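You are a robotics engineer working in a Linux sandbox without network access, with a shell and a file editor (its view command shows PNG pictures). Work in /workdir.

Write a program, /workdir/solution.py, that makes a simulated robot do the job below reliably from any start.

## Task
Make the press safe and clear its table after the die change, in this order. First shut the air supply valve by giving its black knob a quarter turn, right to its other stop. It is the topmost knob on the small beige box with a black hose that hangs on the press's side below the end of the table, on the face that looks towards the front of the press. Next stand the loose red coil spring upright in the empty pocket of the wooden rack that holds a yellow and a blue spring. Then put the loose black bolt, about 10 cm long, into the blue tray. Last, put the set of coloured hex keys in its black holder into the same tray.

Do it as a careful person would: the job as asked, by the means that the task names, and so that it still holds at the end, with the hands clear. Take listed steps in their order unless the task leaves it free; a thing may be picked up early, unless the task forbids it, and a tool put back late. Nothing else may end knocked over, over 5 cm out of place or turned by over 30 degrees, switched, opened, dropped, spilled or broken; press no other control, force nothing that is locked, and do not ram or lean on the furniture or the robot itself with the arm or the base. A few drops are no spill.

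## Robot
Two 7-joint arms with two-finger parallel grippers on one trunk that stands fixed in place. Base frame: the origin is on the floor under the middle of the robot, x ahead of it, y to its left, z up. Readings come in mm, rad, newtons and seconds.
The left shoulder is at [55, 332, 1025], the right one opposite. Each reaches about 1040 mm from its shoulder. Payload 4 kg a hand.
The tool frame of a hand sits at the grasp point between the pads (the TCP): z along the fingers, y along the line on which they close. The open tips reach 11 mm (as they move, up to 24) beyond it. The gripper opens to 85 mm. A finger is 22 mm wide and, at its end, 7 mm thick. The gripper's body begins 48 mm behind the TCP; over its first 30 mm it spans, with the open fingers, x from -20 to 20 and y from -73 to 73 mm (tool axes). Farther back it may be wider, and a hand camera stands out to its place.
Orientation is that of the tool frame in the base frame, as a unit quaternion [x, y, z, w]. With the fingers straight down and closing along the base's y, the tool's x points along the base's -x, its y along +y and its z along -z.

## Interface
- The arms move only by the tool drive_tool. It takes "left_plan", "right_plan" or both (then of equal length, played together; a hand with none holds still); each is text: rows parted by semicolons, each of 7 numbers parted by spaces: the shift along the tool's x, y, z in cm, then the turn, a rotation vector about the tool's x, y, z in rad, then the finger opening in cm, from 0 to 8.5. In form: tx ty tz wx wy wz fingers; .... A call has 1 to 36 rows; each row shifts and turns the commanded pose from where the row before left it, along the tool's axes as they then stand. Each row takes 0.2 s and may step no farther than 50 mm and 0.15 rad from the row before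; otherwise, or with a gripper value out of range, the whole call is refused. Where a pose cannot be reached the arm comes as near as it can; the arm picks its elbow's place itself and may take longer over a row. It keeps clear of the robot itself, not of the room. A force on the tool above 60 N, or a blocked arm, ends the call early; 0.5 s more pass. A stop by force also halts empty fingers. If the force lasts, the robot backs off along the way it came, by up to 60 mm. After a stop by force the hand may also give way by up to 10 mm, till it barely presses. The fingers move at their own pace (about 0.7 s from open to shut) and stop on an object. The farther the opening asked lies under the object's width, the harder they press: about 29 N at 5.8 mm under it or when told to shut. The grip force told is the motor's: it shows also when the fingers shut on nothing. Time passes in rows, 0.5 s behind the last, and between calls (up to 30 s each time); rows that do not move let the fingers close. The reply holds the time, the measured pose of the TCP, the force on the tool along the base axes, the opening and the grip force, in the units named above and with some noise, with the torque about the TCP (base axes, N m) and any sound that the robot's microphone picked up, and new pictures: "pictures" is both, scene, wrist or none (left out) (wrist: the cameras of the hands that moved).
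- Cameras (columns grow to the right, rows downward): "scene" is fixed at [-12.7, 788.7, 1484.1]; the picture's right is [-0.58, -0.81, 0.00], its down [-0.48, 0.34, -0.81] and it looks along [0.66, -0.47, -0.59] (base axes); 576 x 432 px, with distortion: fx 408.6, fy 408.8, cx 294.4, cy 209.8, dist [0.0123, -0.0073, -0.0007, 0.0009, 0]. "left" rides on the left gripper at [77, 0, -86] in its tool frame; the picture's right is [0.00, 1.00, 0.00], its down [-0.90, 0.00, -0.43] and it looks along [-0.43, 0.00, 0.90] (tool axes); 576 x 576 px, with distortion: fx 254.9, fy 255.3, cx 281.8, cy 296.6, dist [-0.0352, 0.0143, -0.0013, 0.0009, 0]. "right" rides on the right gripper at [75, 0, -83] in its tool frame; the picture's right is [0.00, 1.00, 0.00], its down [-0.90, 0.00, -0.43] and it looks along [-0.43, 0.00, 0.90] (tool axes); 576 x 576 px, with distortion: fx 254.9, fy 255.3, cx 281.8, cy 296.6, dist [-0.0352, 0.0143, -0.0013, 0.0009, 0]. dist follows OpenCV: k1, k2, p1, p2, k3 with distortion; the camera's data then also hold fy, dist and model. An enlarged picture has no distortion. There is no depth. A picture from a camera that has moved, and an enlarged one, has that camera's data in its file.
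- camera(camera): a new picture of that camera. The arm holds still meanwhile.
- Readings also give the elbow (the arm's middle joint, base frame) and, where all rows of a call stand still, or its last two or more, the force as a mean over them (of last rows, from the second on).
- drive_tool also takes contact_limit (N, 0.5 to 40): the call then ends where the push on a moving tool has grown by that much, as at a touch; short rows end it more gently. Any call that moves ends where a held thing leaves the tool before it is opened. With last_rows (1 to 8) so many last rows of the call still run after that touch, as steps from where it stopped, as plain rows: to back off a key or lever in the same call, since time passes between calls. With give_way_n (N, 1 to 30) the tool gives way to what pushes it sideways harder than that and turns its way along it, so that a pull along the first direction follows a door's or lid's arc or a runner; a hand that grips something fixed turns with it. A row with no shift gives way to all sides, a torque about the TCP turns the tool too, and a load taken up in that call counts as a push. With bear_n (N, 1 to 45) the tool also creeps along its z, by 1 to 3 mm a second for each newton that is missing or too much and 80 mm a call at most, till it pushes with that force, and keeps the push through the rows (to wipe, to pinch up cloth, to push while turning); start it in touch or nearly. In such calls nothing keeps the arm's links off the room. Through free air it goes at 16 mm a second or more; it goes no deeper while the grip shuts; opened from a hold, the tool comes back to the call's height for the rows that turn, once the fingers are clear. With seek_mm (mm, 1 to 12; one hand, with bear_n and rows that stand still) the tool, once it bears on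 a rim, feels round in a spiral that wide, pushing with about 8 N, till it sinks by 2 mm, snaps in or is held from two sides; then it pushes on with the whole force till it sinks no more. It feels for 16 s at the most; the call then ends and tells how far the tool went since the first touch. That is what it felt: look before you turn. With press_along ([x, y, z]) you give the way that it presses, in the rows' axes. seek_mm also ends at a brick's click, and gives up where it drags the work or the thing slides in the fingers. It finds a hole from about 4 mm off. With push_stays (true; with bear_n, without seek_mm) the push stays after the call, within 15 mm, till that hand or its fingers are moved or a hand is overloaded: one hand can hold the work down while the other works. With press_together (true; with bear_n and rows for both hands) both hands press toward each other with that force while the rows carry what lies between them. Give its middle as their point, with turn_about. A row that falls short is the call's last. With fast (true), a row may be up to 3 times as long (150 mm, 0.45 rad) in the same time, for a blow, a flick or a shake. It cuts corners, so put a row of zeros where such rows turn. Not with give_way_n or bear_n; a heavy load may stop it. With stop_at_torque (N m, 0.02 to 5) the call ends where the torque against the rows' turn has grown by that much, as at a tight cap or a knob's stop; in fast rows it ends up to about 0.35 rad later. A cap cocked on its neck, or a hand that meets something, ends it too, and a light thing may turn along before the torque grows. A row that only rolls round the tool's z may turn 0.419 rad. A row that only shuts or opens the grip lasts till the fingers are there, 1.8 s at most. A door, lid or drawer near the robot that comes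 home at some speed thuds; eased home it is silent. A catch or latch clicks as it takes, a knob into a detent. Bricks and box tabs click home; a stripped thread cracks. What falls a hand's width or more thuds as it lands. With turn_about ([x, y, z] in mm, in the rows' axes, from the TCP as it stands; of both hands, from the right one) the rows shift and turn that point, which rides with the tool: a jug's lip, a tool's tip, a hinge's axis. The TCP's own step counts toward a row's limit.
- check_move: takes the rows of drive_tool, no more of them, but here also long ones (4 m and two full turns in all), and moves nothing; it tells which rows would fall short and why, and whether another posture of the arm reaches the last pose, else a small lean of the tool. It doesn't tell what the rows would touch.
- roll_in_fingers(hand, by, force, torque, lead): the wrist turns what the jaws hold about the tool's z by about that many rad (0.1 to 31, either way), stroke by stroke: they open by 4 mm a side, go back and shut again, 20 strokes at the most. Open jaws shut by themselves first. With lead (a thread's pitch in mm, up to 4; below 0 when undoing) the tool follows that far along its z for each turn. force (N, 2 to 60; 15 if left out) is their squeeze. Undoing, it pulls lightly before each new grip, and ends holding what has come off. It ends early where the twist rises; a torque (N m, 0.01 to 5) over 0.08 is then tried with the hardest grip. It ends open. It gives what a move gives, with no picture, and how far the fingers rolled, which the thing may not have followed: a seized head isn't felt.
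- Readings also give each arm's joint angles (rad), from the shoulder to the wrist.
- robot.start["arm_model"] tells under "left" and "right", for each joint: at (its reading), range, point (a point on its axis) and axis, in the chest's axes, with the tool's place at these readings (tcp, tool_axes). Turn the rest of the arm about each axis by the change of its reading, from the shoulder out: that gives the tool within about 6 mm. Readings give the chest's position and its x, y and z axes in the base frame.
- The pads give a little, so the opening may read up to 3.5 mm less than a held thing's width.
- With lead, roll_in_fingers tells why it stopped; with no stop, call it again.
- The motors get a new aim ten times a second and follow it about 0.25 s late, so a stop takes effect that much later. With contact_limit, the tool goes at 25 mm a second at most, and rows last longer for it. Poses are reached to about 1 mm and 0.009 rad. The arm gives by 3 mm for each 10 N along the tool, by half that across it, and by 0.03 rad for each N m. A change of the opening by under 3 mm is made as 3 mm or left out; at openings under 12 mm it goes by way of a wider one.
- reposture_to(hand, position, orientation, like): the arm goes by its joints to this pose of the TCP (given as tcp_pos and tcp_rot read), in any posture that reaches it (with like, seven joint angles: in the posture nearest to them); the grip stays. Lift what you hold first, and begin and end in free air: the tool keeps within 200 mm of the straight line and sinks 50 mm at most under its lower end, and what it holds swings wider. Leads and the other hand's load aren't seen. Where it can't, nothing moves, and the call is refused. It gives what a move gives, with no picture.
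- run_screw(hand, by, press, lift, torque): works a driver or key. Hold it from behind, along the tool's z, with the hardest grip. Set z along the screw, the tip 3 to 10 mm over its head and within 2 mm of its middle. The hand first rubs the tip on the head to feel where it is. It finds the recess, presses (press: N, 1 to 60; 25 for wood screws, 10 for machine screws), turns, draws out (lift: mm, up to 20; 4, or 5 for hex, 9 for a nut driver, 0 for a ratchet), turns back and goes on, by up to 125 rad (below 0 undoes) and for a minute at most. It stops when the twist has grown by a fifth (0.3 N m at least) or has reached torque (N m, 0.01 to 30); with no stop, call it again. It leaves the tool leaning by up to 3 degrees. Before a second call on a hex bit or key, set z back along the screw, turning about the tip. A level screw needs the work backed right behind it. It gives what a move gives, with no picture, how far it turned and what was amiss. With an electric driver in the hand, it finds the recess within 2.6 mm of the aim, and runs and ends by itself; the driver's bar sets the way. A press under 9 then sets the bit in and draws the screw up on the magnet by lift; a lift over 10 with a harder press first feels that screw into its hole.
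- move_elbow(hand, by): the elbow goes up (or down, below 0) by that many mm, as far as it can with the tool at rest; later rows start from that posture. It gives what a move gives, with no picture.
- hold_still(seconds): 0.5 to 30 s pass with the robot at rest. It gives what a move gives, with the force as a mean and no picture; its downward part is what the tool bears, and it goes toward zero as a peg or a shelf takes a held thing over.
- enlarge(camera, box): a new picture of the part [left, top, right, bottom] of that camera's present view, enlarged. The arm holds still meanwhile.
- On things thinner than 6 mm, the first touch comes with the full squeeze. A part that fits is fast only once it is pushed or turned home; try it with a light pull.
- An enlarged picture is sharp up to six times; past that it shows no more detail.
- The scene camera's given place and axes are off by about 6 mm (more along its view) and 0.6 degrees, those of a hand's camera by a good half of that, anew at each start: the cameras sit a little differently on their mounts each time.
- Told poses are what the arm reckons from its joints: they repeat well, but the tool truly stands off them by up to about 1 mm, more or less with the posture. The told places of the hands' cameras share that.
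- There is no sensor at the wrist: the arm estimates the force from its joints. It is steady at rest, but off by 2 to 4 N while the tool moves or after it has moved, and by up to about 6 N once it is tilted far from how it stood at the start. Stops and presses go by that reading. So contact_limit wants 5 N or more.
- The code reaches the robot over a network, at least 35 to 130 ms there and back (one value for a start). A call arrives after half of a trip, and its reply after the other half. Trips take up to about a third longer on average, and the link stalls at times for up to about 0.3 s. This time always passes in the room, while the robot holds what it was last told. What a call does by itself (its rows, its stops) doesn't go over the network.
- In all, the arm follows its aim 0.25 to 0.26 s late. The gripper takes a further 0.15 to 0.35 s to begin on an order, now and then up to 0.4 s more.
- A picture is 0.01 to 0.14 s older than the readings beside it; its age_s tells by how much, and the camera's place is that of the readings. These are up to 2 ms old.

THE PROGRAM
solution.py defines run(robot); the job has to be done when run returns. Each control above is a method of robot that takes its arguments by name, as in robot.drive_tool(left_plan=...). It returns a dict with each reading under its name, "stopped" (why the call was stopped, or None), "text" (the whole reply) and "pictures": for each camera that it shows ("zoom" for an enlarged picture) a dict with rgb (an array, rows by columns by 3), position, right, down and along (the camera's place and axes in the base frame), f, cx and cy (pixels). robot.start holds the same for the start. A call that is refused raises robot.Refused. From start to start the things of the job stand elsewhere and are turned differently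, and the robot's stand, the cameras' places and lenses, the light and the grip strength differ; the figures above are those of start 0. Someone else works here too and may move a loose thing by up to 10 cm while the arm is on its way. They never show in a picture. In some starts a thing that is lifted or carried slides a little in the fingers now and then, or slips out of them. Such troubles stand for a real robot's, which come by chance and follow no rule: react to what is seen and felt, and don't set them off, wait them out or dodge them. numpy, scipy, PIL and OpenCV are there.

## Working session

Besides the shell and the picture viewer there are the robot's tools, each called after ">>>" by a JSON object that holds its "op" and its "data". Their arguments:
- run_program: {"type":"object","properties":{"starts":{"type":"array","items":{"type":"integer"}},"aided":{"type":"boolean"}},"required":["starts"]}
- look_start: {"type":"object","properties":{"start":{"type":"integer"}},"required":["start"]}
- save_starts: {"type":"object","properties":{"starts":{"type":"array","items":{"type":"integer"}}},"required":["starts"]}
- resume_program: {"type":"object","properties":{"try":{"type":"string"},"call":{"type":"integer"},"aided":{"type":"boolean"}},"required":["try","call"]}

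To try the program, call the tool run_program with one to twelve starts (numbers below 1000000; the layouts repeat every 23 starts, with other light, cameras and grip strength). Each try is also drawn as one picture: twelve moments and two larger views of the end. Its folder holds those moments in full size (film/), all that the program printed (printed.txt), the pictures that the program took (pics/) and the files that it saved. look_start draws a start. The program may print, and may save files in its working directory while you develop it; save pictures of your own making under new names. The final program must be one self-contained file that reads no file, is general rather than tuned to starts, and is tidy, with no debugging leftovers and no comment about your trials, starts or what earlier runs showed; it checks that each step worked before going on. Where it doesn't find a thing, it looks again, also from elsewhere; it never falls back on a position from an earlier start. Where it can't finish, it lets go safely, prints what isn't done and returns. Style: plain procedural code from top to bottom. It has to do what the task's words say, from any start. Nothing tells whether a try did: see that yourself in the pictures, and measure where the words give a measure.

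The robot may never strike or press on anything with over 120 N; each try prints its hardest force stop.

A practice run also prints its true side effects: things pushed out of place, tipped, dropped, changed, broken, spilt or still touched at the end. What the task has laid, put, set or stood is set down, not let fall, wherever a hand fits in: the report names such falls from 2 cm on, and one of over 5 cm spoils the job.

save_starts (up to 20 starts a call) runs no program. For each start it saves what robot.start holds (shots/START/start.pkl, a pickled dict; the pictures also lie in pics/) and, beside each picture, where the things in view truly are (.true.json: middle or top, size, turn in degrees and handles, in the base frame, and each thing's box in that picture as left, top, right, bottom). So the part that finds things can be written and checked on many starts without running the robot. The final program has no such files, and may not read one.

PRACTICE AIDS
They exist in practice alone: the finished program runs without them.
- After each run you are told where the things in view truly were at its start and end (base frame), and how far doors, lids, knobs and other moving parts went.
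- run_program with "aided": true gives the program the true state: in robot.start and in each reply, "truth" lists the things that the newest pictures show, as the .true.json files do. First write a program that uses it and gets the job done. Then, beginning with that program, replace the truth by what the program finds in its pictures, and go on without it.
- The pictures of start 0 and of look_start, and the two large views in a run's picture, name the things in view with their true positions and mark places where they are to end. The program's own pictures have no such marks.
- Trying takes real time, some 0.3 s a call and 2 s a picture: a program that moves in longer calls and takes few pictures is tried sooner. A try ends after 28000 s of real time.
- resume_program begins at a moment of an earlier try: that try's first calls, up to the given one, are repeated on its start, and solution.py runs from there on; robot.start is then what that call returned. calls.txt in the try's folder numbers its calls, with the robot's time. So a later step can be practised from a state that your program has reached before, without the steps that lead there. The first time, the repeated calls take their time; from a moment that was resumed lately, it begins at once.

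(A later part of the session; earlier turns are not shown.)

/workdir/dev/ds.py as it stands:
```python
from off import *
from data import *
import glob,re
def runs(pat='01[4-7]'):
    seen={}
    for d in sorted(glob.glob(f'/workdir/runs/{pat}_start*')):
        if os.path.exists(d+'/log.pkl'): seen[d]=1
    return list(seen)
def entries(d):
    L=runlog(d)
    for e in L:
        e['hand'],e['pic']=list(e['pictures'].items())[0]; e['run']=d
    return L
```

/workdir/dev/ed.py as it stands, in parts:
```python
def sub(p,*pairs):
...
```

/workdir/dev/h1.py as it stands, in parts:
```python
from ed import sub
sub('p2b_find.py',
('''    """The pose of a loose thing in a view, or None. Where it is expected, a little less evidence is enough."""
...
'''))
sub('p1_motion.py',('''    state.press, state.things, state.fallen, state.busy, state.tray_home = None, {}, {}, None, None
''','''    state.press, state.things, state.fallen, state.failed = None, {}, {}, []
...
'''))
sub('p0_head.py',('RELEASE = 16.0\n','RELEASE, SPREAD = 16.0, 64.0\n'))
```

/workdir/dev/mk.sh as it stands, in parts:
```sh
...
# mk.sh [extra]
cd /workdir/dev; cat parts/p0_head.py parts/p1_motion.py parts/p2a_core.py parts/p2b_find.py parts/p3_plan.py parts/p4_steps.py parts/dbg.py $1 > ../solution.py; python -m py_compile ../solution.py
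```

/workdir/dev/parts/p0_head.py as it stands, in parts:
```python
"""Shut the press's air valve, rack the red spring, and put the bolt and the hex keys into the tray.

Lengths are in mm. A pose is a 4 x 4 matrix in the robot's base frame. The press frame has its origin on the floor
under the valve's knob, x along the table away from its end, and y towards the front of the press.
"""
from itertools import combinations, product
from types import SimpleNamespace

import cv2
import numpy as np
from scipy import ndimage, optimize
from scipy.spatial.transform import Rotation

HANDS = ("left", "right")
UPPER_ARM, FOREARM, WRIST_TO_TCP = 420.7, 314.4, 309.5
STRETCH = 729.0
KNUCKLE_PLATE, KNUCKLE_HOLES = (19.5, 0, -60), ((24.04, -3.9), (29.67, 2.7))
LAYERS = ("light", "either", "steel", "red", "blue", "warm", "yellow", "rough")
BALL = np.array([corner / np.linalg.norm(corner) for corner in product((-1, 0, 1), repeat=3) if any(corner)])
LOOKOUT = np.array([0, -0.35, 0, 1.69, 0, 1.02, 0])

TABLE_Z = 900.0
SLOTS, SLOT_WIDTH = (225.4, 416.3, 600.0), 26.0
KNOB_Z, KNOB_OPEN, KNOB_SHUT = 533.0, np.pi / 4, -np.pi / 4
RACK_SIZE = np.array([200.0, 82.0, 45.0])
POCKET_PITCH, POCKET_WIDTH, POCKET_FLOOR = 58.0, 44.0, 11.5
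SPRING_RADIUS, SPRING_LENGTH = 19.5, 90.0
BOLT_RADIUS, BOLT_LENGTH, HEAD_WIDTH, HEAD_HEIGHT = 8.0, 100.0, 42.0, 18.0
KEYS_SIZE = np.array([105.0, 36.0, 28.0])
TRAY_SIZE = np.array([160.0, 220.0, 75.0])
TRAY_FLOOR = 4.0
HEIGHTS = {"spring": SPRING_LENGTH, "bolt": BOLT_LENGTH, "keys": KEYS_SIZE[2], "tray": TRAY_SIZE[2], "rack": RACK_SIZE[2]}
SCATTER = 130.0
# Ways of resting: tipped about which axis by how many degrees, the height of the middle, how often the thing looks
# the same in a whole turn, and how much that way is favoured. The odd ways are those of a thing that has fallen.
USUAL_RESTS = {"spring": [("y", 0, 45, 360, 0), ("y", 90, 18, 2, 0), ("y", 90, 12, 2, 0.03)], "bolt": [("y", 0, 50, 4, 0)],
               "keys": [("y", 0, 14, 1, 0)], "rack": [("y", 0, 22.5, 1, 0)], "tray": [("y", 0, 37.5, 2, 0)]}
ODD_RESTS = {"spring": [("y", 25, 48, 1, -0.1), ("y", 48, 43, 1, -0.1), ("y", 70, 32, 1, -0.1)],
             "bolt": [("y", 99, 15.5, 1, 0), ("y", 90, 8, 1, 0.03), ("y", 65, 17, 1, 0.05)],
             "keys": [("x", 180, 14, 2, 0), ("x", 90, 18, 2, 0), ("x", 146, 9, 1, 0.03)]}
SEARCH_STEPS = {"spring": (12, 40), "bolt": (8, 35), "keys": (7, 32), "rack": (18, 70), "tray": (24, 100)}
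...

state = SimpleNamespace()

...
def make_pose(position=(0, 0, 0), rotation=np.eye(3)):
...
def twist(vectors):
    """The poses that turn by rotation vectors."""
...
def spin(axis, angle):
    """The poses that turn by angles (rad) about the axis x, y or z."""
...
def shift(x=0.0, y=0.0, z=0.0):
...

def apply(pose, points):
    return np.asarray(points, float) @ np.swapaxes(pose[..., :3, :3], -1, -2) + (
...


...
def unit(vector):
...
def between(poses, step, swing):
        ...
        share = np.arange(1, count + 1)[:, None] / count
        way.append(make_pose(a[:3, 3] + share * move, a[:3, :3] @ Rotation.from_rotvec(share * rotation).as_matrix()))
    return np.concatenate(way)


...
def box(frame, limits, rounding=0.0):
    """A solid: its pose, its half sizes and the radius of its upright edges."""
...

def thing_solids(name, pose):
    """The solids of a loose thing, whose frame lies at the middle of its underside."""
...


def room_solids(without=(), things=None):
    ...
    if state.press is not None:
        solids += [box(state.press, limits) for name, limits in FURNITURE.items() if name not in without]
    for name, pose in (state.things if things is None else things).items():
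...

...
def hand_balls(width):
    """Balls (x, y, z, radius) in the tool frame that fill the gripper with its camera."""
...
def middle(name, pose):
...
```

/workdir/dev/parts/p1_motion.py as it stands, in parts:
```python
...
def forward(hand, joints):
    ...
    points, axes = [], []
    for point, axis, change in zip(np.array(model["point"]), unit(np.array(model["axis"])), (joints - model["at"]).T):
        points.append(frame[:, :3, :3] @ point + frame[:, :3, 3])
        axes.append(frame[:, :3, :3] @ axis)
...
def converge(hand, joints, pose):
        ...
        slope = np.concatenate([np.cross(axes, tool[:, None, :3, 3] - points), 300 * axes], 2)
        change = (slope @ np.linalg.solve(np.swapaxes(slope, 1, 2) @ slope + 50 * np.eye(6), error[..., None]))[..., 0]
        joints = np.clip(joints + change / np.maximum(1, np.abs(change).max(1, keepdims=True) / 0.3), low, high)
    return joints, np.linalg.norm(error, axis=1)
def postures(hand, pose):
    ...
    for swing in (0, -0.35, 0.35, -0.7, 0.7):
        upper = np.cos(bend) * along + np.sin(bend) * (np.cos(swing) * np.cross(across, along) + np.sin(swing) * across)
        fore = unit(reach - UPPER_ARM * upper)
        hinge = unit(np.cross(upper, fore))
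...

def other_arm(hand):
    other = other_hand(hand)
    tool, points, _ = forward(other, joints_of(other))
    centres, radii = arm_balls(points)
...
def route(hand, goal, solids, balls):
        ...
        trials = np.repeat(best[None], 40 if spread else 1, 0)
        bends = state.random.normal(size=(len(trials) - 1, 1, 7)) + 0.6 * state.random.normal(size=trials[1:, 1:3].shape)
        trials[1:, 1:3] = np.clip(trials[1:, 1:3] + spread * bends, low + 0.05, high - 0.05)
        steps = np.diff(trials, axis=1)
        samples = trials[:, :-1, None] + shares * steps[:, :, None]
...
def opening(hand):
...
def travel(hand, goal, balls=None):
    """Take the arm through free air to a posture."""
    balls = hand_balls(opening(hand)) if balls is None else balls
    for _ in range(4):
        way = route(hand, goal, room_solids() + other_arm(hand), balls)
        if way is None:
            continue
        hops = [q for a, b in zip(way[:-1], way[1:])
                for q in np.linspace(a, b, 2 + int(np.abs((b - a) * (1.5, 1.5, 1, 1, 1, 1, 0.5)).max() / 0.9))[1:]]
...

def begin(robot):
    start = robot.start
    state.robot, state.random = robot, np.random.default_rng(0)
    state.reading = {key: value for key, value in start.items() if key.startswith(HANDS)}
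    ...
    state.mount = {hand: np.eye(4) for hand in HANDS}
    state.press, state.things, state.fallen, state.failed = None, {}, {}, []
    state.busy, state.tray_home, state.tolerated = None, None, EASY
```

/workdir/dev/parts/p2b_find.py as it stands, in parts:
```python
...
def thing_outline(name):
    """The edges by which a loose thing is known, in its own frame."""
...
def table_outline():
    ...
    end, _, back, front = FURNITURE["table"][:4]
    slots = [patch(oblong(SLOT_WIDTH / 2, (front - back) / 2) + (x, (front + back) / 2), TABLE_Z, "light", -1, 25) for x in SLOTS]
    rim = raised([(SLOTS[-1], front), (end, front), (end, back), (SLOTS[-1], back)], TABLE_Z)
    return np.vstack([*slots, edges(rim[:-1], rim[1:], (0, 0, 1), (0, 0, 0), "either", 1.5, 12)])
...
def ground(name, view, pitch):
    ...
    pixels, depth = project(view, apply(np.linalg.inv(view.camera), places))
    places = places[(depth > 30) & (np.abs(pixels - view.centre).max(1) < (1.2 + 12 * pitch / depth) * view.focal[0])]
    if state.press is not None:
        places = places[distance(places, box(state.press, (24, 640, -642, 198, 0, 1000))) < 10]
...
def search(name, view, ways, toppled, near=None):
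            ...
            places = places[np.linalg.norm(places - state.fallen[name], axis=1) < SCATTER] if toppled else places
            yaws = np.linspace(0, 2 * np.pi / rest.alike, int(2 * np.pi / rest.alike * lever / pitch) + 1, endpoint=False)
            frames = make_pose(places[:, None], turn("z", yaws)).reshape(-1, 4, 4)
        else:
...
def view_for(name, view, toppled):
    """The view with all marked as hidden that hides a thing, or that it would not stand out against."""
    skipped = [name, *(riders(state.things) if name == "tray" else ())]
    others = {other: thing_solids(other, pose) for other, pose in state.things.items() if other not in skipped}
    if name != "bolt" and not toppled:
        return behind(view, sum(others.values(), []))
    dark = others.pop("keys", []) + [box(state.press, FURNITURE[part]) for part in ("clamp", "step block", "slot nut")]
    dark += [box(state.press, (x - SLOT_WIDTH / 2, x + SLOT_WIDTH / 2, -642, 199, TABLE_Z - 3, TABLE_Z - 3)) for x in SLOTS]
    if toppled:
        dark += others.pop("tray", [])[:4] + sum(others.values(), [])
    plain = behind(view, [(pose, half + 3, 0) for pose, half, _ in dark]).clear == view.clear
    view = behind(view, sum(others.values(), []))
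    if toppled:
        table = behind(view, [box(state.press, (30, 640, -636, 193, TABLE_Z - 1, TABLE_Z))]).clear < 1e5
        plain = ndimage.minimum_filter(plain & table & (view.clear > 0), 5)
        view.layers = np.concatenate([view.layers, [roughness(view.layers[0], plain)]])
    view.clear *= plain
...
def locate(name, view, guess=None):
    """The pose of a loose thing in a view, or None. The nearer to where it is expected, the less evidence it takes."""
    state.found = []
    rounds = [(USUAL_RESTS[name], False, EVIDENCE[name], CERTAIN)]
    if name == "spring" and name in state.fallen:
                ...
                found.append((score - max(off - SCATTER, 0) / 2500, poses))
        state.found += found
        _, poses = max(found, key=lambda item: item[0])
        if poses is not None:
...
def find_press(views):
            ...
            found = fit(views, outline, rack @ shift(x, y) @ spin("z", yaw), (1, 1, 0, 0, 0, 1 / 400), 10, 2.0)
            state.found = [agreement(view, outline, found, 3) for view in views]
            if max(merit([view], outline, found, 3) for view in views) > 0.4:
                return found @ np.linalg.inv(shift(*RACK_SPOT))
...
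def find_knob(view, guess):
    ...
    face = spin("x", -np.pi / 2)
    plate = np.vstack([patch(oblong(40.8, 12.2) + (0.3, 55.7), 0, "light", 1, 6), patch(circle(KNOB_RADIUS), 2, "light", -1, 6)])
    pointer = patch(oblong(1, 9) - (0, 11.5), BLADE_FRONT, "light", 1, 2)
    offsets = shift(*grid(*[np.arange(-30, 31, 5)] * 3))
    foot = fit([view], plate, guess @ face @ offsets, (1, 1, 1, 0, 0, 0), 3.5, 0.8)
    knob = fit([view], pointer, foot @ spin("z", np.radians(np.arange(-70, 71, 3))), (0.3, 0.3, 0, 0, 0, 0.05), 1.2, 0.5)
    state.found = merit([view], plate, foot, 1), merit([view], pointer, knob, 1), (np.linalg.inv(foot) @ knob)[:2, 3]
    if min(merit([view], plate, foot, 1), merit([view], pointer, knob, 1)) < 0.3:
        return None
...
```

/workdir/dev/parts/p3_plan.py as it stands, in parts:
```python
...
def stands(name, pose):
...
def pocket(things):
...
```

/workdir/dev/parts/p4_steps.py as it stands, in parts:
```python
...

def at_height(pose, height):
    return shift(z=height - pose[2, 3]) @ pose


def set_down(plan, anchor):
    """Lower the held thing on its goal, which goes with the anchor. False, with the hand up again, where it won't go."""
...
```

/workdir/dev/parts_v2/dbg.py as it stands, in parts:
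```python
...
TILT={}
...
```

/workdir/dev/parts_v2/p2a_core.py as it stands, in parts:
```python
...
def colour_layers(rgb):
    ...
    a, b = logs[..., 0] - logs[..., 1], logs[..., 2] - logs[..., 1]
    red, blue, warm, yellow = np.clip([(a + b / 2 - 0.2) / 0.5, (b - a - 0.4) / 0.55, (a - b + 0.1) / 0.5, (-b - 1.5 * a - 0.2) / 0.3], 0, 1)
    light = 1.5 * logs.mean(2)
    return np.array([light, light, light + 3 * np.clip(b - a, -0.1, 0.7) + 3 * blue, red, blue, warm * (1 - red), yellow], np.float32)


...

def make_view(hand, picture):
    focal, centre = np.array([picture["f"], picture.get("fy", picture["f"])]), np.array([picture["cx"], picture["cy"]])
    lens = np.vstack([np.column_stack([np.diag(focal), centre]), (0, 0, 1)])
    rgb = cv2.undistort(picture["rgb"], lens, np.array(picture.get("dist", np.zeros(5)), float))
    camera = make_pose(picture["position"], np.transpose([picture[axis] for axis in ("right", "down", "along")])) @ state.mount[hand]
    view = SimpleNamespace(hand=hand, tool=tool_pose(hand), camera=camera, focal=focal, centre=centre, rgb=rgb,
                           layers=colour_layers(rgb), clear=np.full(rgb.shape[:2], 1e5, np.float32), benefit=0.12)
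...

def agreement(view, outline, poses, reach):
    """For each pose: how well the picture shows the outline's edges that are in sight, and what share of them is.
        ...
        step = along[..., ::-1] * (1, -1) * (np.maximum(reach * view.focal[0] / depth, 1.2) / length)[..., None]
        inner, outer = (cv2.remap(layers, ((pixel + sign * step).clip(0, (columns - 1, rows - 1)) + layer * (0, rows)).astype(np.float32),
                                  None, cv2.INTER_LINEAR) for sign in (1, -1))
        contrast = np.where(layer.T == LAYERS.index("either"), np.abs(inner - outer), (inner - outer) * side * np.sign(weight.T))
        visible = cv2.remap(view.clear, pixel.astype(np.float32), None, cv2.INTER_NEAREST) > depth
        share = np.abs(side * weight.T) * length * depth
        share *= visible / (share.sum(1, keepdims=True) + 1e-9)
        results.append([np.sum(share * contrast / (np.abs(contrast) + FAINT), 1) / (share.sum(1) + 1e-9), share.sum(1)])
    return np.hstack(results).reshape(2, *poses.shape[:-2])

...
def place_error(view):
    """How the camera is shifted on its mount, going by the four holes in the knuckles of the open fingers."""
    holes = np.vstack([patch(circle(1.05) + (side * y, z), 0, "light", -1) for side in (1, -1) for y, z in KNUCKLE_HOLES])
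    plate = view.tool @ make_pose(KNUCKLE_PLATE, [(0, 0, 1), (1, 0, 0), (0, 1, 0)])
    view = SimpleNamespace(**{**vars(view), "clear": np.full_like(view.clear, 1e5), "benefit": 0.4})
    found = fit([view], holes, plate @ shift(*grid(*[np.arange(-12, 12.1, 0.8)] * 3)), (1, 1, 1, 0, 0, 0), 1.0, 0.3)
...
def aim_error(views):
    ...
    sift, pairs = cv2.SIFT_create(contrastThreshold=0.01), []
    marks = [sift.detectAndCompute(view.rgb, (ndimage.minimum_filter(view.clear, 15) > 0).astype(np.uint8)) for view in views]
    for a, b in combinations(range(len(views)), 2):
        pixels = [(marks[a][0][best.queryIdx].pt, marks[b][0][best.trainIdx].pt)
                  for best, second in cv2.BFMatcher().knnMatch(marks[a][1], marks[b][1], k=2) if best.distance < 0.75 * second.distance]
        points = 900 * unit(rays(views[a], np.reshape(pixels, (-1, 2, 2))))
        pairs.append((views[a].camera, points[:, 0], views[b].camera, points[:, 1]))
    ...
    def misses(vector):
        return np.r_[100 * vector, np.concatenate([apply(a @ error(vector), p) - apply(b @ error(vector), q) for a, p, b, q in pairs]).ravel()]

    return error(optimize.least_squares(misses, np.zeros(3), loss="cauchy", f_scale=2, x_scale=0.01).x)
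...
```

View /workdir/dev/t.png

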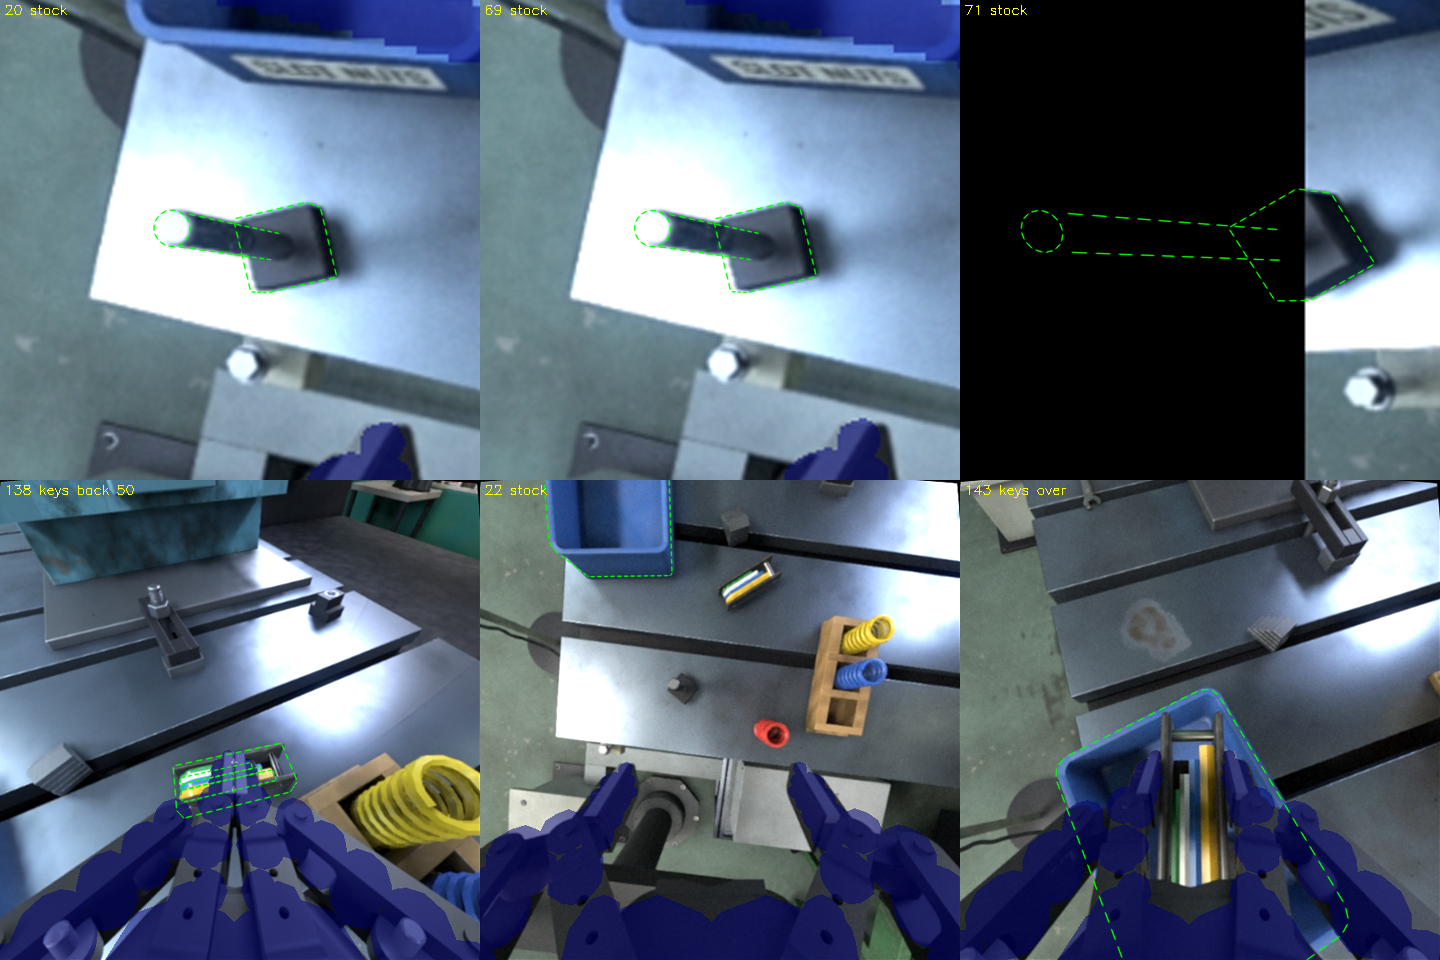

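```bash
cd /workdir/dev; cat > g6.py <<'E'
from vs import *
e=[e for e in entries('/workdir/runs/024_start40') if e['call']==69][0]
v=view_of(e); state.press=e['press']; state.things=dict(e['things']); state.fallen={}
T=truth_of(e)['bolt']; m=view_for('bolt',v,False); o=thing_outline('bolt')
f=fit([m],o,T[None],(1,1,0,0,0,1/35),4,1.0); print(merit([m],o,f,1.5),(f-T)[:3,3])
for lay in (0,2): print(lay,agreement(m,o[o[:,12]==lay],f,1.5))
print([(s,p[0][:3,3]) for s,p in search('bolt',m,USUAL_RESTS['bolt'],False)],T[:3,3])
c=pix(v,middle('bolt',T)).astype(int); crop=lambda a:cv2.resize(a[c[1]-50:c[1]+50,c[0]-50:c[0]+50],(400,400),interpolation=0)
ims=[crop(v.rgb)]+[cv2.applyColorMap(crop(np.clip((v.layers[k]-4)*40,0,255).astype(np.uint8)),cv2.COLORMAP_JET)[:,:,::-1] for k in (0,2)]
show(ims,3)
E
python g6.py
```

```text
0.3699758960444432 [ 6.5 -7.4  0. ]
0 [-0.04  1.  ]
2 [0.48 1.  ]
[(np.float64(0.40464239896744114), array([711.19,  35.81, 900.  ]))] [705.  38. 900.]
```

View /workdir/dev/t.png

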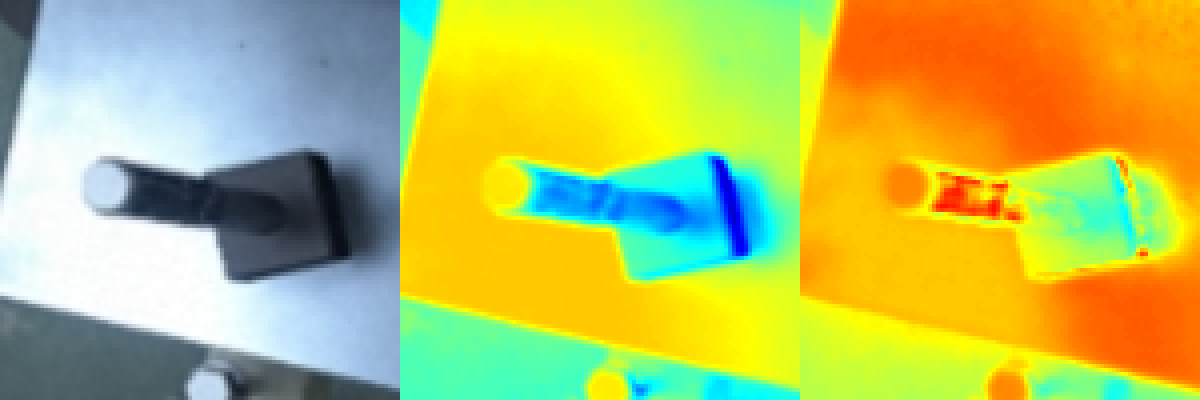

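```bash
cd /workdir/dev; cat > g7.py <<'E'
from vs import *
import sys
def variants(v):
    logs = np.log(cv2.GaussianBlur(v.rgb.astype(np.float32), (0, 0), 0.6) + 6); a, b = logs[..., 0] - logs[..., 1], logs[..., 2] - logs[..., 1]
    light,blue,S=v.layers[0],v.layers[4],v.layers[2].copy()
    t=state.things.get('tray'); intray=np.zeros_like(light,bool)
    if t is not None: intray=behind(SimpleNamespace(**{**vars(v),'clear':np.full_like(v.clear,1e5)}),[box(t,(-85,85,-115,115,0,75))]).clear<1e5
    return {'cur':S,'cap7.6':np.maximum(light,np.minimum(S,7.6)),'soft':np.maximum(light+(S-light)*0.3,np.minimum(S,7.2)),'tray':np.where(intray,S,light+3*np.clip(b-a,-.1,.4)),
      'dark':light+(S-light)*np.clip((8.3-cv2.GaussianBlur(light,(0,0),10))/1.2,0.15,1)}
R=collections.defaultdict(list) if 0 else {}
for d in runs('02[14]'):
    for e in entries(d):
        if e['press'] is None or not ('stock' in e['tag'] or 'bolt' in e['tag'] or 'keys' in e['tag']) or 'over' in e['tag']: continue
        if 'stock' in e['tag'] and e['call']%2: 
            if not d.endswith('40'): continue
        T=truth_of(e); v=view_of(e); state.press=e['press']; state.things={k:x for k,x in T.items() if k in e['things'] or 1}; state.fallen={}
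        for name in ('bolt',):
            if name not in T or TILT[name].get('tilt',0)>8 or ('stock' not in e['tag'] and name not in e['tag']): continue
            m=view_for(name,v,False); o=thing_outline(name)
            if agreement(m,o,T[name],1.5)[1]<.5: continue
            row={}
            for k,S in variants(v).items():
                m.layers=v.layers.copy(); m.layers[2]=S
                f=fit([m],o,T[name][None],(1,1,0,0,0,1/35),4,1.0); row[k]=float(merit([m],o,f,1.5))
            R.setdefault((name,'stock' in e['tag'],'tray' in T and in_tray(name,T)),[]).append(row)
for key,rows in R.items():
    print(key,len(rows))
    for k in rows[0]: print('   ',k,np.percentile([r[k] for r in rows],[0,5,15,50]).round(2))
E
time python g7.py
```

```text
('bolt', True, False) 31
    cur [0.36 0.38 0.54 0.6 ]
    cap7.6 [0.39 0.4  0.48 0.58]
    soft [0.46 0.46 0.49 0.57]
    tray [0.5  0.57 0.58 0.61]
    dark [0.41 0.44 0.56 0.59]
('bolt', False, False) 56
    cur [0.44 0.48 0.54 0.61]
    cap7.6 [0.4  0.44 0.52 0.6 ]
    soft [0.22 0.31 0.49 0.59]
    tray [0.44 0.48 0.52 0.61]
    dark [0.44 0.48 0.53 0.61]
('bolt', True, True) 34
    cur [0.39 0.43 0.47 0.6 ]
    cap7.6 [0.2  0.21 0.29 0.38]
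    soft [0.22 0.27 0.33 0.41]
    tray [0.38 0.43 0.48 0.6 ]
    dark [0.35 0.43 0.47 0.6 ]
('bolt', False, True) 19
    cur [0.38 0.43 0.48 0.64]
    cap7.6 [0.33 0.36 0.37 0.54]
    soft [0.33 0.34 0.36 0.54]
    tray [0.38 0.43 0.49 0.65]
    dark [0.38 0.44 0.49 0.65]
real	3m12.892s
user	3m11.766s
sys	0m3.838s
```

```bash
cd /workdir/dev; cp -r parts parts_v3; python - <<'E'
s=open('parts/p0_head.py').read()
body=s[s.index('state = SimpleNamespace()'):]
head='''"""Shut the press's air valve, rack the red spring, and put the bolt and the hex keys into the tray.

The hands' cameras find the press and the loose things by fitting their outlines to the pictures. Each step then plans
a move from what is seen, makes it, and looks again, until it is seen to be done. A thing that no hand can take into
the tray in one go is first set down or drawn nearer, or the tray is drawn nearer and slid back at the end.

Lengths are in mm. A pose is a 4 x 4 matrix in the robot's base frame. The press frame has its origin on the floor
under the valve's knob, x along the table away from its end, and y towards the front of the press.
"""
from itertools import combinations, product
from types import SimpleNamespace

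import cv2
import numpy as np
from scipy import ndimage, optimize
from scipy.spatial.transform import Rotation

# The robot: its links, how far from the shoulder the wrist may go, and the joint angles at which an idle arm waits.
HANDS = ("left", "right")
UPPER_ARM, FOREARM, WRIST_TO_TCP, STRETCH = 420.7, 314.4, 309.5, 729.0
LOOKOUT = np.array([0, -0.35, 0, 1.69, 0, 1.02, 0])
# The face of the fingers' knuckles in the tool frame, and where on it the open fingers have their holes.
KNUCKLE_PLATE, KNUCKLE_HOLES = (19.5, 0, -60), ((24.04, -3.9), (29.67, 2.7))
# The robot's beam, column and mast, as boxes (x0, x1, y0, y1, z0, z1) in the base frame.
TRUNK = ((-220, 165, -465, 465, 660, 740), (-90, 90, -90, 90, 0, 660), (-170, -30, -70, 70, 740, 1700))

# The press, in the press frame: its table with the slots across it, the valve's knob, and boxes to keep clear of.
TABLE_Z, SLOTS, SLOT_WIDTH = 900.0, (225.4, 416.3, 600.0), 26.0
RACK_SPOT = (196.6, -310.0, TABLE_Z)
KNOB_Z, KNOB_RADIUS, BLADE_FRONT = 533.0, 21.0, 32.0
KNOB_OPEN, KNOB_SHUT = np.pi / 4, -np.pi / 4
FURNITURE = {
    "table": (24.5, 2500, -642, 198.7, 750, 900),
    "bed": (62, 2500, -640, 132, 0, 750),
    "studs": (100, 2500, -640, 200, 660, 750),
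    "bracket": (-30, 20, 115, 165, 770, 850),
    "valve box": (-45, 62, -110, 0, 330, 590),
    "transformer": (-430, -60, -680, -130, 0, 710),
    "column": (50, 280, -950, -640, 0, 2500),
    "gusset": (90, 240, -660, -410, 1410, 1610),
    "crown": (90, 2500, -1000, -40, 1605, 3000),
    "slide": (155, 2500, -640, -55, 1475, 1610),
    "switch panel": (-220, 95, -1000, -620, 1190, 1900),
    "clamp": (495, 700, -280, -220, 900, 975),
    "die": (650, 2500, -640, -85, 900, 2500),
    "step block": (401, 459, -114, -66, 900, 935),
    "slot nut": (518, 566, -552, -498, 900, 935),
    "control desk": (130, 600, 800, 960, 0, 730),
    "pedestal": (-750, -380, 380, 850, 0, 390),
    "conveyor": (-3000, -300, -2000, -1000, 0, 900),
}

# The sizes of the things on the table.
RACK_SIZE, POCKET_PITCH, POCKET_FLOOR = np.array([200.0, 82.0, 45.0]), 58.0, 11.5
SPRING_RADIUS, SPRING_LENGTH = 19.5, 90.0
BOLT_RADIUS, BOLT_LENGTH, HEAD_WIDTH, HEAD_HEIGHT = 8.0, 100.0, 42.0, 18.0
KEYS_SIZE = np.array([105.0, 36.0, 28.0])
TRAY_SIZE, TRAY_FLOOR = np.array([160.0, 220.0, 75.0]), 4.0
HEIGHTS = {"spring": SPRING_LENGTH, "bolt": BOLT_LENGTH, "keys": KEYS_SIZE[2],
           "tray": TRAY_SIZE[2], "rack": RACK_SIZE[2]}
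# Ways of resting: tipped about which axis by how many degrees, the height of the middle, how often the thing looks
# the same in a whole turn, and how much that way is favoured. The odd ways are those of a thing that has fallen.
USUAL_RESTS = {"spring": [("y", 0, 45, 360, 0), ("y", 90, 18, 2, 0), ("y", 90, 12, 2, 0.03)],
               "bolt": [("y", 0, 50, 4, 0)], "keys": [("y", 0, 14, 1, 0)],
               "rack": [("y", 0, 22.5, 1, 0)], "tray": [("y", 0, 37.5, 2, 0)]}
ODD_RESTS = {"spring": [("y", 25, 48, 1, -0.1), ("y", 48, 43, 1, -0.1), ("y", 70, 32, 1, -0.1)],
             "bolt": [("y", 99, 15.5, 1, 0), ("y", 90, 8, 1, 0.03), ("y", 65, 17, 1, 0.05)],
             "keys": [("x", 180, 14, 2, 0), ("x", 90, 18, 2, 0), ("x", 146, 9, 1, 0.03)]}

# Seeing: the layers into which a picture is split, and the contrast at which an edge counts half.
LAYERS, FAINT = ("light", "either", "steel", "red", "blue", "warm", "yellow", "rough"), 0.2
# The pitch of the search for a thing, and the lever by which its turn is reckoned.
SEARCH_STEPS = {"spring": (12, 40), "bolt": (8, 35), "keys": (7, 32), "rack": (18, 70), "tray": (24, 100)}
# The merit from which a match counts, and that from which no better one is sought.
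EVIDENCE, CERTAIN = {"spring": 0.3, "bolt": 0.43, "keys": 0.42, "rack": 0.33, "tray": 0.32, "toppled": 0.3}, 0.58
# How far a thing must be off to count as moved, and how far it is likely to get when it falls.
MOVED, SCATTER = 10.0, 130.0
# Spots on the table (x, y in the press frame) to look at one after the other, and from how far.
VANTAGES = ((270, -80, 430), (180, -300, 380), (220, 80, 380), (400, -100, 340), (150, -120, 330), (300, -450, 430))

# Handling: how far back from a grip the hand stops to look, how much it opens to let go, and its opening in a drag.
HOVER, NEAR, RELEASE, SPREAD = 130.0, 50.0, 16.0, 64.0
# The cost up to which a move counts as easy, and the most moves for one step.
EASY, ATTEMPTS = 7.5, 16
# Sideways steps with which the spring is offered to its pocket.
NUDGES = ((0, 0), (3, 3), (-3, -3), (3, -3), (-3, 3), (6, 0), (-6, 0), (0, 6), (0, -6))

'''
open('parts/p0_head.py','w').write(head+body)
E
cat > h3.py <<'E'
from ed import sub
sub('p0_head.py',
('''def thing_solids(name, pose):''','''def furniture(name):
    return box(state.press, FURNITURE[name])


def thing_solids(name, pose):'''),
('solids += [box(state.press, limits) for name, limits in FURNITURE.items() if name not in without]','solids += [furniture(name) for name in FURNITURE if name not in without]'),
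('''        way.append(make_pose(a[:3, 3] + share * move, a[:3, :3] @ Rotation.from_rotvec(share * rotation).as_matrix()))
''','''        way.append(make_pose(a[:3, 3] + share * move, a[:3, :3]) @ twist(share * rotation))
'''),
('''def apply(pose, points):''','''def at_height(pose, height):
    return shift(z=height - pose[2, 3]) @ pose


def apply(pose, points):'''))
sub('p1_motion.py',
('''    for point, axis, change in zip(np.array(model["point"]), unit(np.array(model["axis"])), (joints - model["at"]).T):
''','''    for point, axis, change in zip(np.array(model["point"]), unit(np.array(model["axis"])), (joints - model["at"]).T):
'''),
('''        change = (slope @ np.linalg.solve(np.swapaxes(slope, 1, 2) @ slope + 50 * np.eye(6), error[..., None]))[..., 0]
''','''        damped = np.swapaxes(slope, 1, 2) @ slope + 50 * np.eye(6)
        change = (slope @ np.linalg.solve(damped, error[..., None]))[..., 0]
'''),
('''        upper = np.cos(bend) * along + np.sin(bend) * (np.cos(swing) * np.cross(across, along) + np.sin(swing) * across)
''','''        outward = np.cos(swing) * np.cross(across, along) + np.sin(swing) * across
        upper = np.cos(bend) * along + np.sin(bend) * outward
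'''),
('''        bends = state.random.normal(size=(len(trials) - 1, 1, 7)) + 0.6 * state.random.normal(size=trials[1:, 1:3].shape)
''','''        bends = state.random.normal(size=(len(trials) - 1, 1, 7))
        bends = bends + 0.6 * state.random.normal(size=(len(trials) - 1, 2, 7))
'''),
('''def other_arm(hand):
''','''def other_arm(hand):
    """The solids of the other arm as it stands."""
'''),
('''def begin(robot):
''','''def begin(robot):
    """Set up what the program keeps track of."""
'''),
('''    state.press, state.things, state.fallen, state.failed = None, {}, {}, []
    state.busy, state.tray_home, state.tolerated = None, None, EASY
''','''    state.busy = None         # the hand that is at work
    state.press = None        # the press frame
    state.things = {}         # the poses of the things on the table
    state.fallen = {}         # where things were let go or lost, till they are seen upright again
    state.tray_home = None    # the tray's pose before it was drawn nearer
    state.tried = []          # tool poses that are better not used again in this step
    state.tolerated = EASY    # the cost up to which a move is made without an easier way being sought
'''))
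sub('p2a_core.py',
('''    red, blue, warm, yellow = np.clip([(a + b / 2 - 0.2) / 0.5, (b - a - 0.4) / 0.55, (a - b + 0.1) / 0.5, (-b - 1.5 * a - 0.2) / 0.3], 0, 1)
    light = 1.5 * logs.mean(2)
    return np.array([light, light, light + 3 * np.clip(b - a, -0.1, 0.7) + 3 * blue, red, blue, warm * (1 - red), yellow], np.float32)
''','''    red, blue = np.clip([(a + b / 2 - 0.2) / 0.5, (b - a - 0.4) / 0.55], 0, 1)
    warm, yellow = np.clip([(a - b + 0.1) / 0.5, (-b - 1.5 * a - 0.2) / 0.3], 0, 1)
    light = 1.5 * logs.mean(2)
    steel = light + 3 * np.clip(b - a, -0.1, 0.4)
    return np.array([light, light, steel, red, blue, warm * (1 - red), yellow], np.float32)
'''),
('''def make_view(hand, picture):
    focal, centre = np.array([picture["f"], picture.get("fy", picture["f"])]), np.array([picture["cx"], picture["cy"]])
''','''def make_view(hand, picture):
    """A picture without distortion, with its camera, its layers, and for each pixel the depth up to which it is clear."""
    focal = np.array([picture["f"], picture.get("fy", picture["f"])])
    centre = np.array([picture["cx"], picture["cy"]])
'''.replace("A picture without distortion, with its camera, its layers, and for each pixel the depth up to which it is clear.","A picture with its camera, its layers, and for each pixel the depth up to which the sight is clear.")),
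('''    camera = make_pose(picture["position"], np.transpose([picture[axis] for axis in ("right", "down", "along")])) @ state.mount[hand]
''','''    axes = np.transpose([picture[axis] for axis in ("right", "down", "along")])
    camera = make_pose(picture["position"], axes) @ state.mount[hand]
'''),
('''    balls = hand_balls(opening(hand))
    for *place, radius in balls[(balls[:, 0] < 30) & (balls[:, 2] > -100)]:
        corners = apply(np.linalg.inv(camera) @ view.tool, place + radius * BALL)
        cv2.fillConvexPoly(view.clear, cv2.convexHull(project(view, corners)[0].clip(-3000, 3000).astype(np.int32)), 0)
''','''    balls = hand_balls(opening(hand))
    surface = unit(np.array([corner for corner in product((-1, 0, 1), repeat=3) if any(corner)]))
    for *place, radius in balls[(balls[:, 0] < 30) & (balls[:, 2] > -100)]:
        pixels, _ = project(view, apply(np.linalg.inv(camera) @ view.tool, place + radius * surface))
        cv2.fillConvexPoly(view.clear, cv2.convexHull(pixels.clip(-3000, 3000).astype(np.int32)), 0)
'''),
('''def agreement(view, outline, poses, reach):''','''def covered(view, solids):
    """The pixels at which one of these solids is in sight."""
    return behind(view, solids).clear < view.clear


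def agreement(view, outline, poses, reach):'''),
('''        inner, outer = (cv2.remap(layers, ((pixel + sign * step).clip(0, (columns - 1, rows - 1)) + layer * (0, rows)).astype(np.float32),
                                  None, cv2.INTER_LINEAR) for sign in (1, -1))
        contrast = np.where(layer.T == LAYERS.index("either"), np.abs(inner - outer), (inner - outer) * side * np.sign(weight.T))
''','''        probes = np.clip([pixel + step, pixel - step], 0, (columns - 1, rows - 1)) + layer * (0, rows)
        inner, outer = (cv2.remap(layers, probe, None, cv2.INTER_LINEAR) for probe in probes.astype(np.float32))
        contrast = (inner - outer) * side * np.sign(weight.T)
        contrast = np.where(layer.T == LAYERS.index("either"), np.abs(contrast), contrast)
'''),
('''        results.append([np.sum(share * contrast / (np.abs(contrast) + FAINT), 1) / (share.sum(1) + 1e-9), share.sum(1)])
''','''        quality = np.sum(share * contrast / (np.abs(contrast) + FAINT), 1) / (share.sum(1) + 1e-9)
        results.append([quality, share.sum(1)])
'''),
('''    holes = np.vstack([patch(circle(1.05) + (side * y, z), 0, "light", -1) for side in (1, -1) for y, z in KNUCKLE_HOLES])
''','''    holes = np.vstack([patch(circle(1.05) + (side * y, z), 0, "light", -1)
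                       for side in (1, -1) for y, z in KNUCKLE_HOLES])
'''),
('''    marks = [sift.detectAndCompute(view.rgb, (ndimage.minimum_filter(view.clear, 15) > 0).astype(np.uint8)) for view in views]
    for a, b in combinations(range(len(views)), 2):
        pixels = [(marks[a][0][best.queryIdx].pt, marks[b][0][best.trainIdx].pt)
                  for best, second in cv2.BFMatcher().knnMatch(marks[a][1], marks[b][1], k=2) if best.distance < 0.75 * second.distance]
''','''    marks, looks = zip(*[sift.detectAndCompute(view.rgb, np.uint8(ndimage.minimum_filter(view.clear, 15) > 0))
                         for view in views])
    for a, b in combinations(range(len(views)), 2):
        pixels = [(marks[a][best.queryIdx].pt, marks[b][best.trainIdx].pt)
                  for best, second in cv2.BFMatcher().knnMatch(looks[a], looks[b], k=2)
                  if best.distance < 0.75 * second.distance]
'''),
('''        return np.r_[100 * vector, np.concatenate([apply(a @ error(vector), p) - apply(b @ error(vector), q) for a, p, b, q in pairs]).ravel()]
''','''        gaps = [apply(a @ error(vector), p) - apply(b @ error(vector), q) for a, p, b, q in pairs]
        return np.r_[100 * vector, np.concatenate(gaps).ravel()]
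'''))
sub('p2b_find.py',
('''    slots = [patch(oblong(SLOT_WIDTH / 2, (front - back) / 2) + (x, (front + back) / 2), TABLE_Z, "light", -1, 25) for x in SLOTS]
''','''    slot = oblong(SLOT_WIDTH / 2, (front - back) / 2)
    slots = [patch(slot + (x, (front + back) / 2), TABLE_Z, "light", -1, 25) for x in SLOTS]
'''),
('''    places = places[(depth > 30) & (np.abs(pixels - view.centre).max(1) < (1.2 + 12 * pitch / depth) * view.focal[0])]
''','''    places = places[(depth > 30) & (np.abs(pixels - view.centre).max(1) < (1.2 + 12 * pitch / depth) * view.focal[0])]
'''),
('''            yaws = np.linspace(0, 2 * np.pi / rest.alike, int(2 * np.pi / rest.alike * lever / pitch) + 1, endpoint=False)
''','''            period = 2 * np.pi / rest.alike
            yaws = np.linspace(0, period, int(period * lever / pitch) + 1, endpoint=False)
'''),
('''    """The view with all marked as hidden that hides a thing, or that it would not stand out against."""
    skipped''','''    """The view with all marked as hidden that hides a thing, or that it would not stand out against.
    Within the tray, steel is also told from its ground by being less blue."""
    view = SimpleNamespace(**{**vars(view), "layers": view.layers.copy()})
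    if "tray" in state.things:
        x, y, z = TRAY_SIZE / (2, 2, 1)
        inside = covered(view, [box(state.things["tray"], (-x - 5, x + 5, -y - 5, y + 5, 0, z))])
        view.layers[LAYERS.index("steel")] += 4 * inside * view.layers[LAYERS.index("blue")]
    skipped'''),
('''    dark = others.pop("keys", []) + [box(state.press, FURNITURE[part]) for part in ("clamp", "step block", "slot nut")]
    dark += [box(state.press, (x - SLOT_WIDTH / 2, x + SLOT_WIDTH / 2, -642, 199, TABLE_Z - 3, TABLE_Z - 3)) for x in SLOTS]
''','''    top, half = state.press @ shift(z=TABLE_Z), SLOT_WIDTH / 2
    dark = others.pop("keys", []) + [furniture(part) for part in ("clamp", "step block", "slot nut")]
    dark += [box(top, (x - half, x + half, -642, 199, -3, -3)) for x in SLOTS]
'''),
('''    plain = behind(view, [(pose, half + 3, 0) for pose, half, _ in dark]).clear == view.clear
    view = behind(view, sum(others.values(), []))
    if toppled:
        table = behind(view, [box(state.press, (30, 640, -636, 193, TABLE_Z - 1, TABLE_Z))]).clear < 1e5
        plain = ndimage.minimum_filter(plain & table & (view.clear > 0), 5)
''','''    plain = ~covered(view, [(pose, size + 3, 0) for pose, size, _ in dark])
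    view = behind(view, sum(others.values(), []))
    if toppled:
        plain = ndimage.minimum_filter(plain & covered(view, [box(top, (30, 640, -636, 193, -1, 0))]), 5)
'''),
('''    state.found = []
''',''),
('''        state.found += found
''',''),
('''            state.found = [agreement(view, outline, found, 3) for view in views]
''',''),
('''    plate = np.vstack([patch(oblong(40.8, 12.2) + (0.3, 55.7), 0, "light", 1, 6), patch(circle(KNOB_RADIUS), 2, "light", -1, 6)])
''','''    plate = np.vstack([patch(oblong(40.8, 12.2) + (0.3, 55.7), 0, "light", 1, 6),
                       patch(circle(KNOB_RADIUS), 2, "light", -1, 6)])
'''),
('''    knob = fit([view], pointer, foot @ spin("z", np.radians(np.arange(-70, 71, 3))), (0.3, 0.3, 0, 0, 0, 0.05), 1.2, 0.5)
    state.found = merit([view], plate, foot, 1), merit([view], pointer, knob, 1), (np.linalg.inv(foot) @ knob)[:2, 3]
''','''    turns = spin("z", np.radians(np.arange(-70, 71, 3)))
    knob = fit([view], pointer, foot @ turns, (0.3, 0.3, 0, 0, 0, 0.05), 1.2, 0.5)
'''))
E
python h3.py; awk 'length>120{print FILENAME": "FNR": "length}' parts/p0_head.py parts/p1_motion.py parts/p2a_core.py parts/p2b_find.py parts/p3_plan.py parts/p4_steps.py
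```

```text
parts/p3_plan.py: 30: 121
parts/p3_plan.py: 42: 126
parts/p3_plan.py: 44: 124
parts/p3_plan.py: 130: 133
parts/p3_plan.py: 172: 123
parts/p3_plan.py: 213: 126
parts/p3_plan.py: 217: 125
parts/p3_plan.py: 219: 122
parts/p3_plan.py: 237: 135
parts/p3_plan.py: 243: 123
parts/p3_plan.py: 301: 121
parts/p4_steps.py: 5: 129
parts/p4_steps.py: 115: 121
parts/p4_steps.py: 158: 135
```

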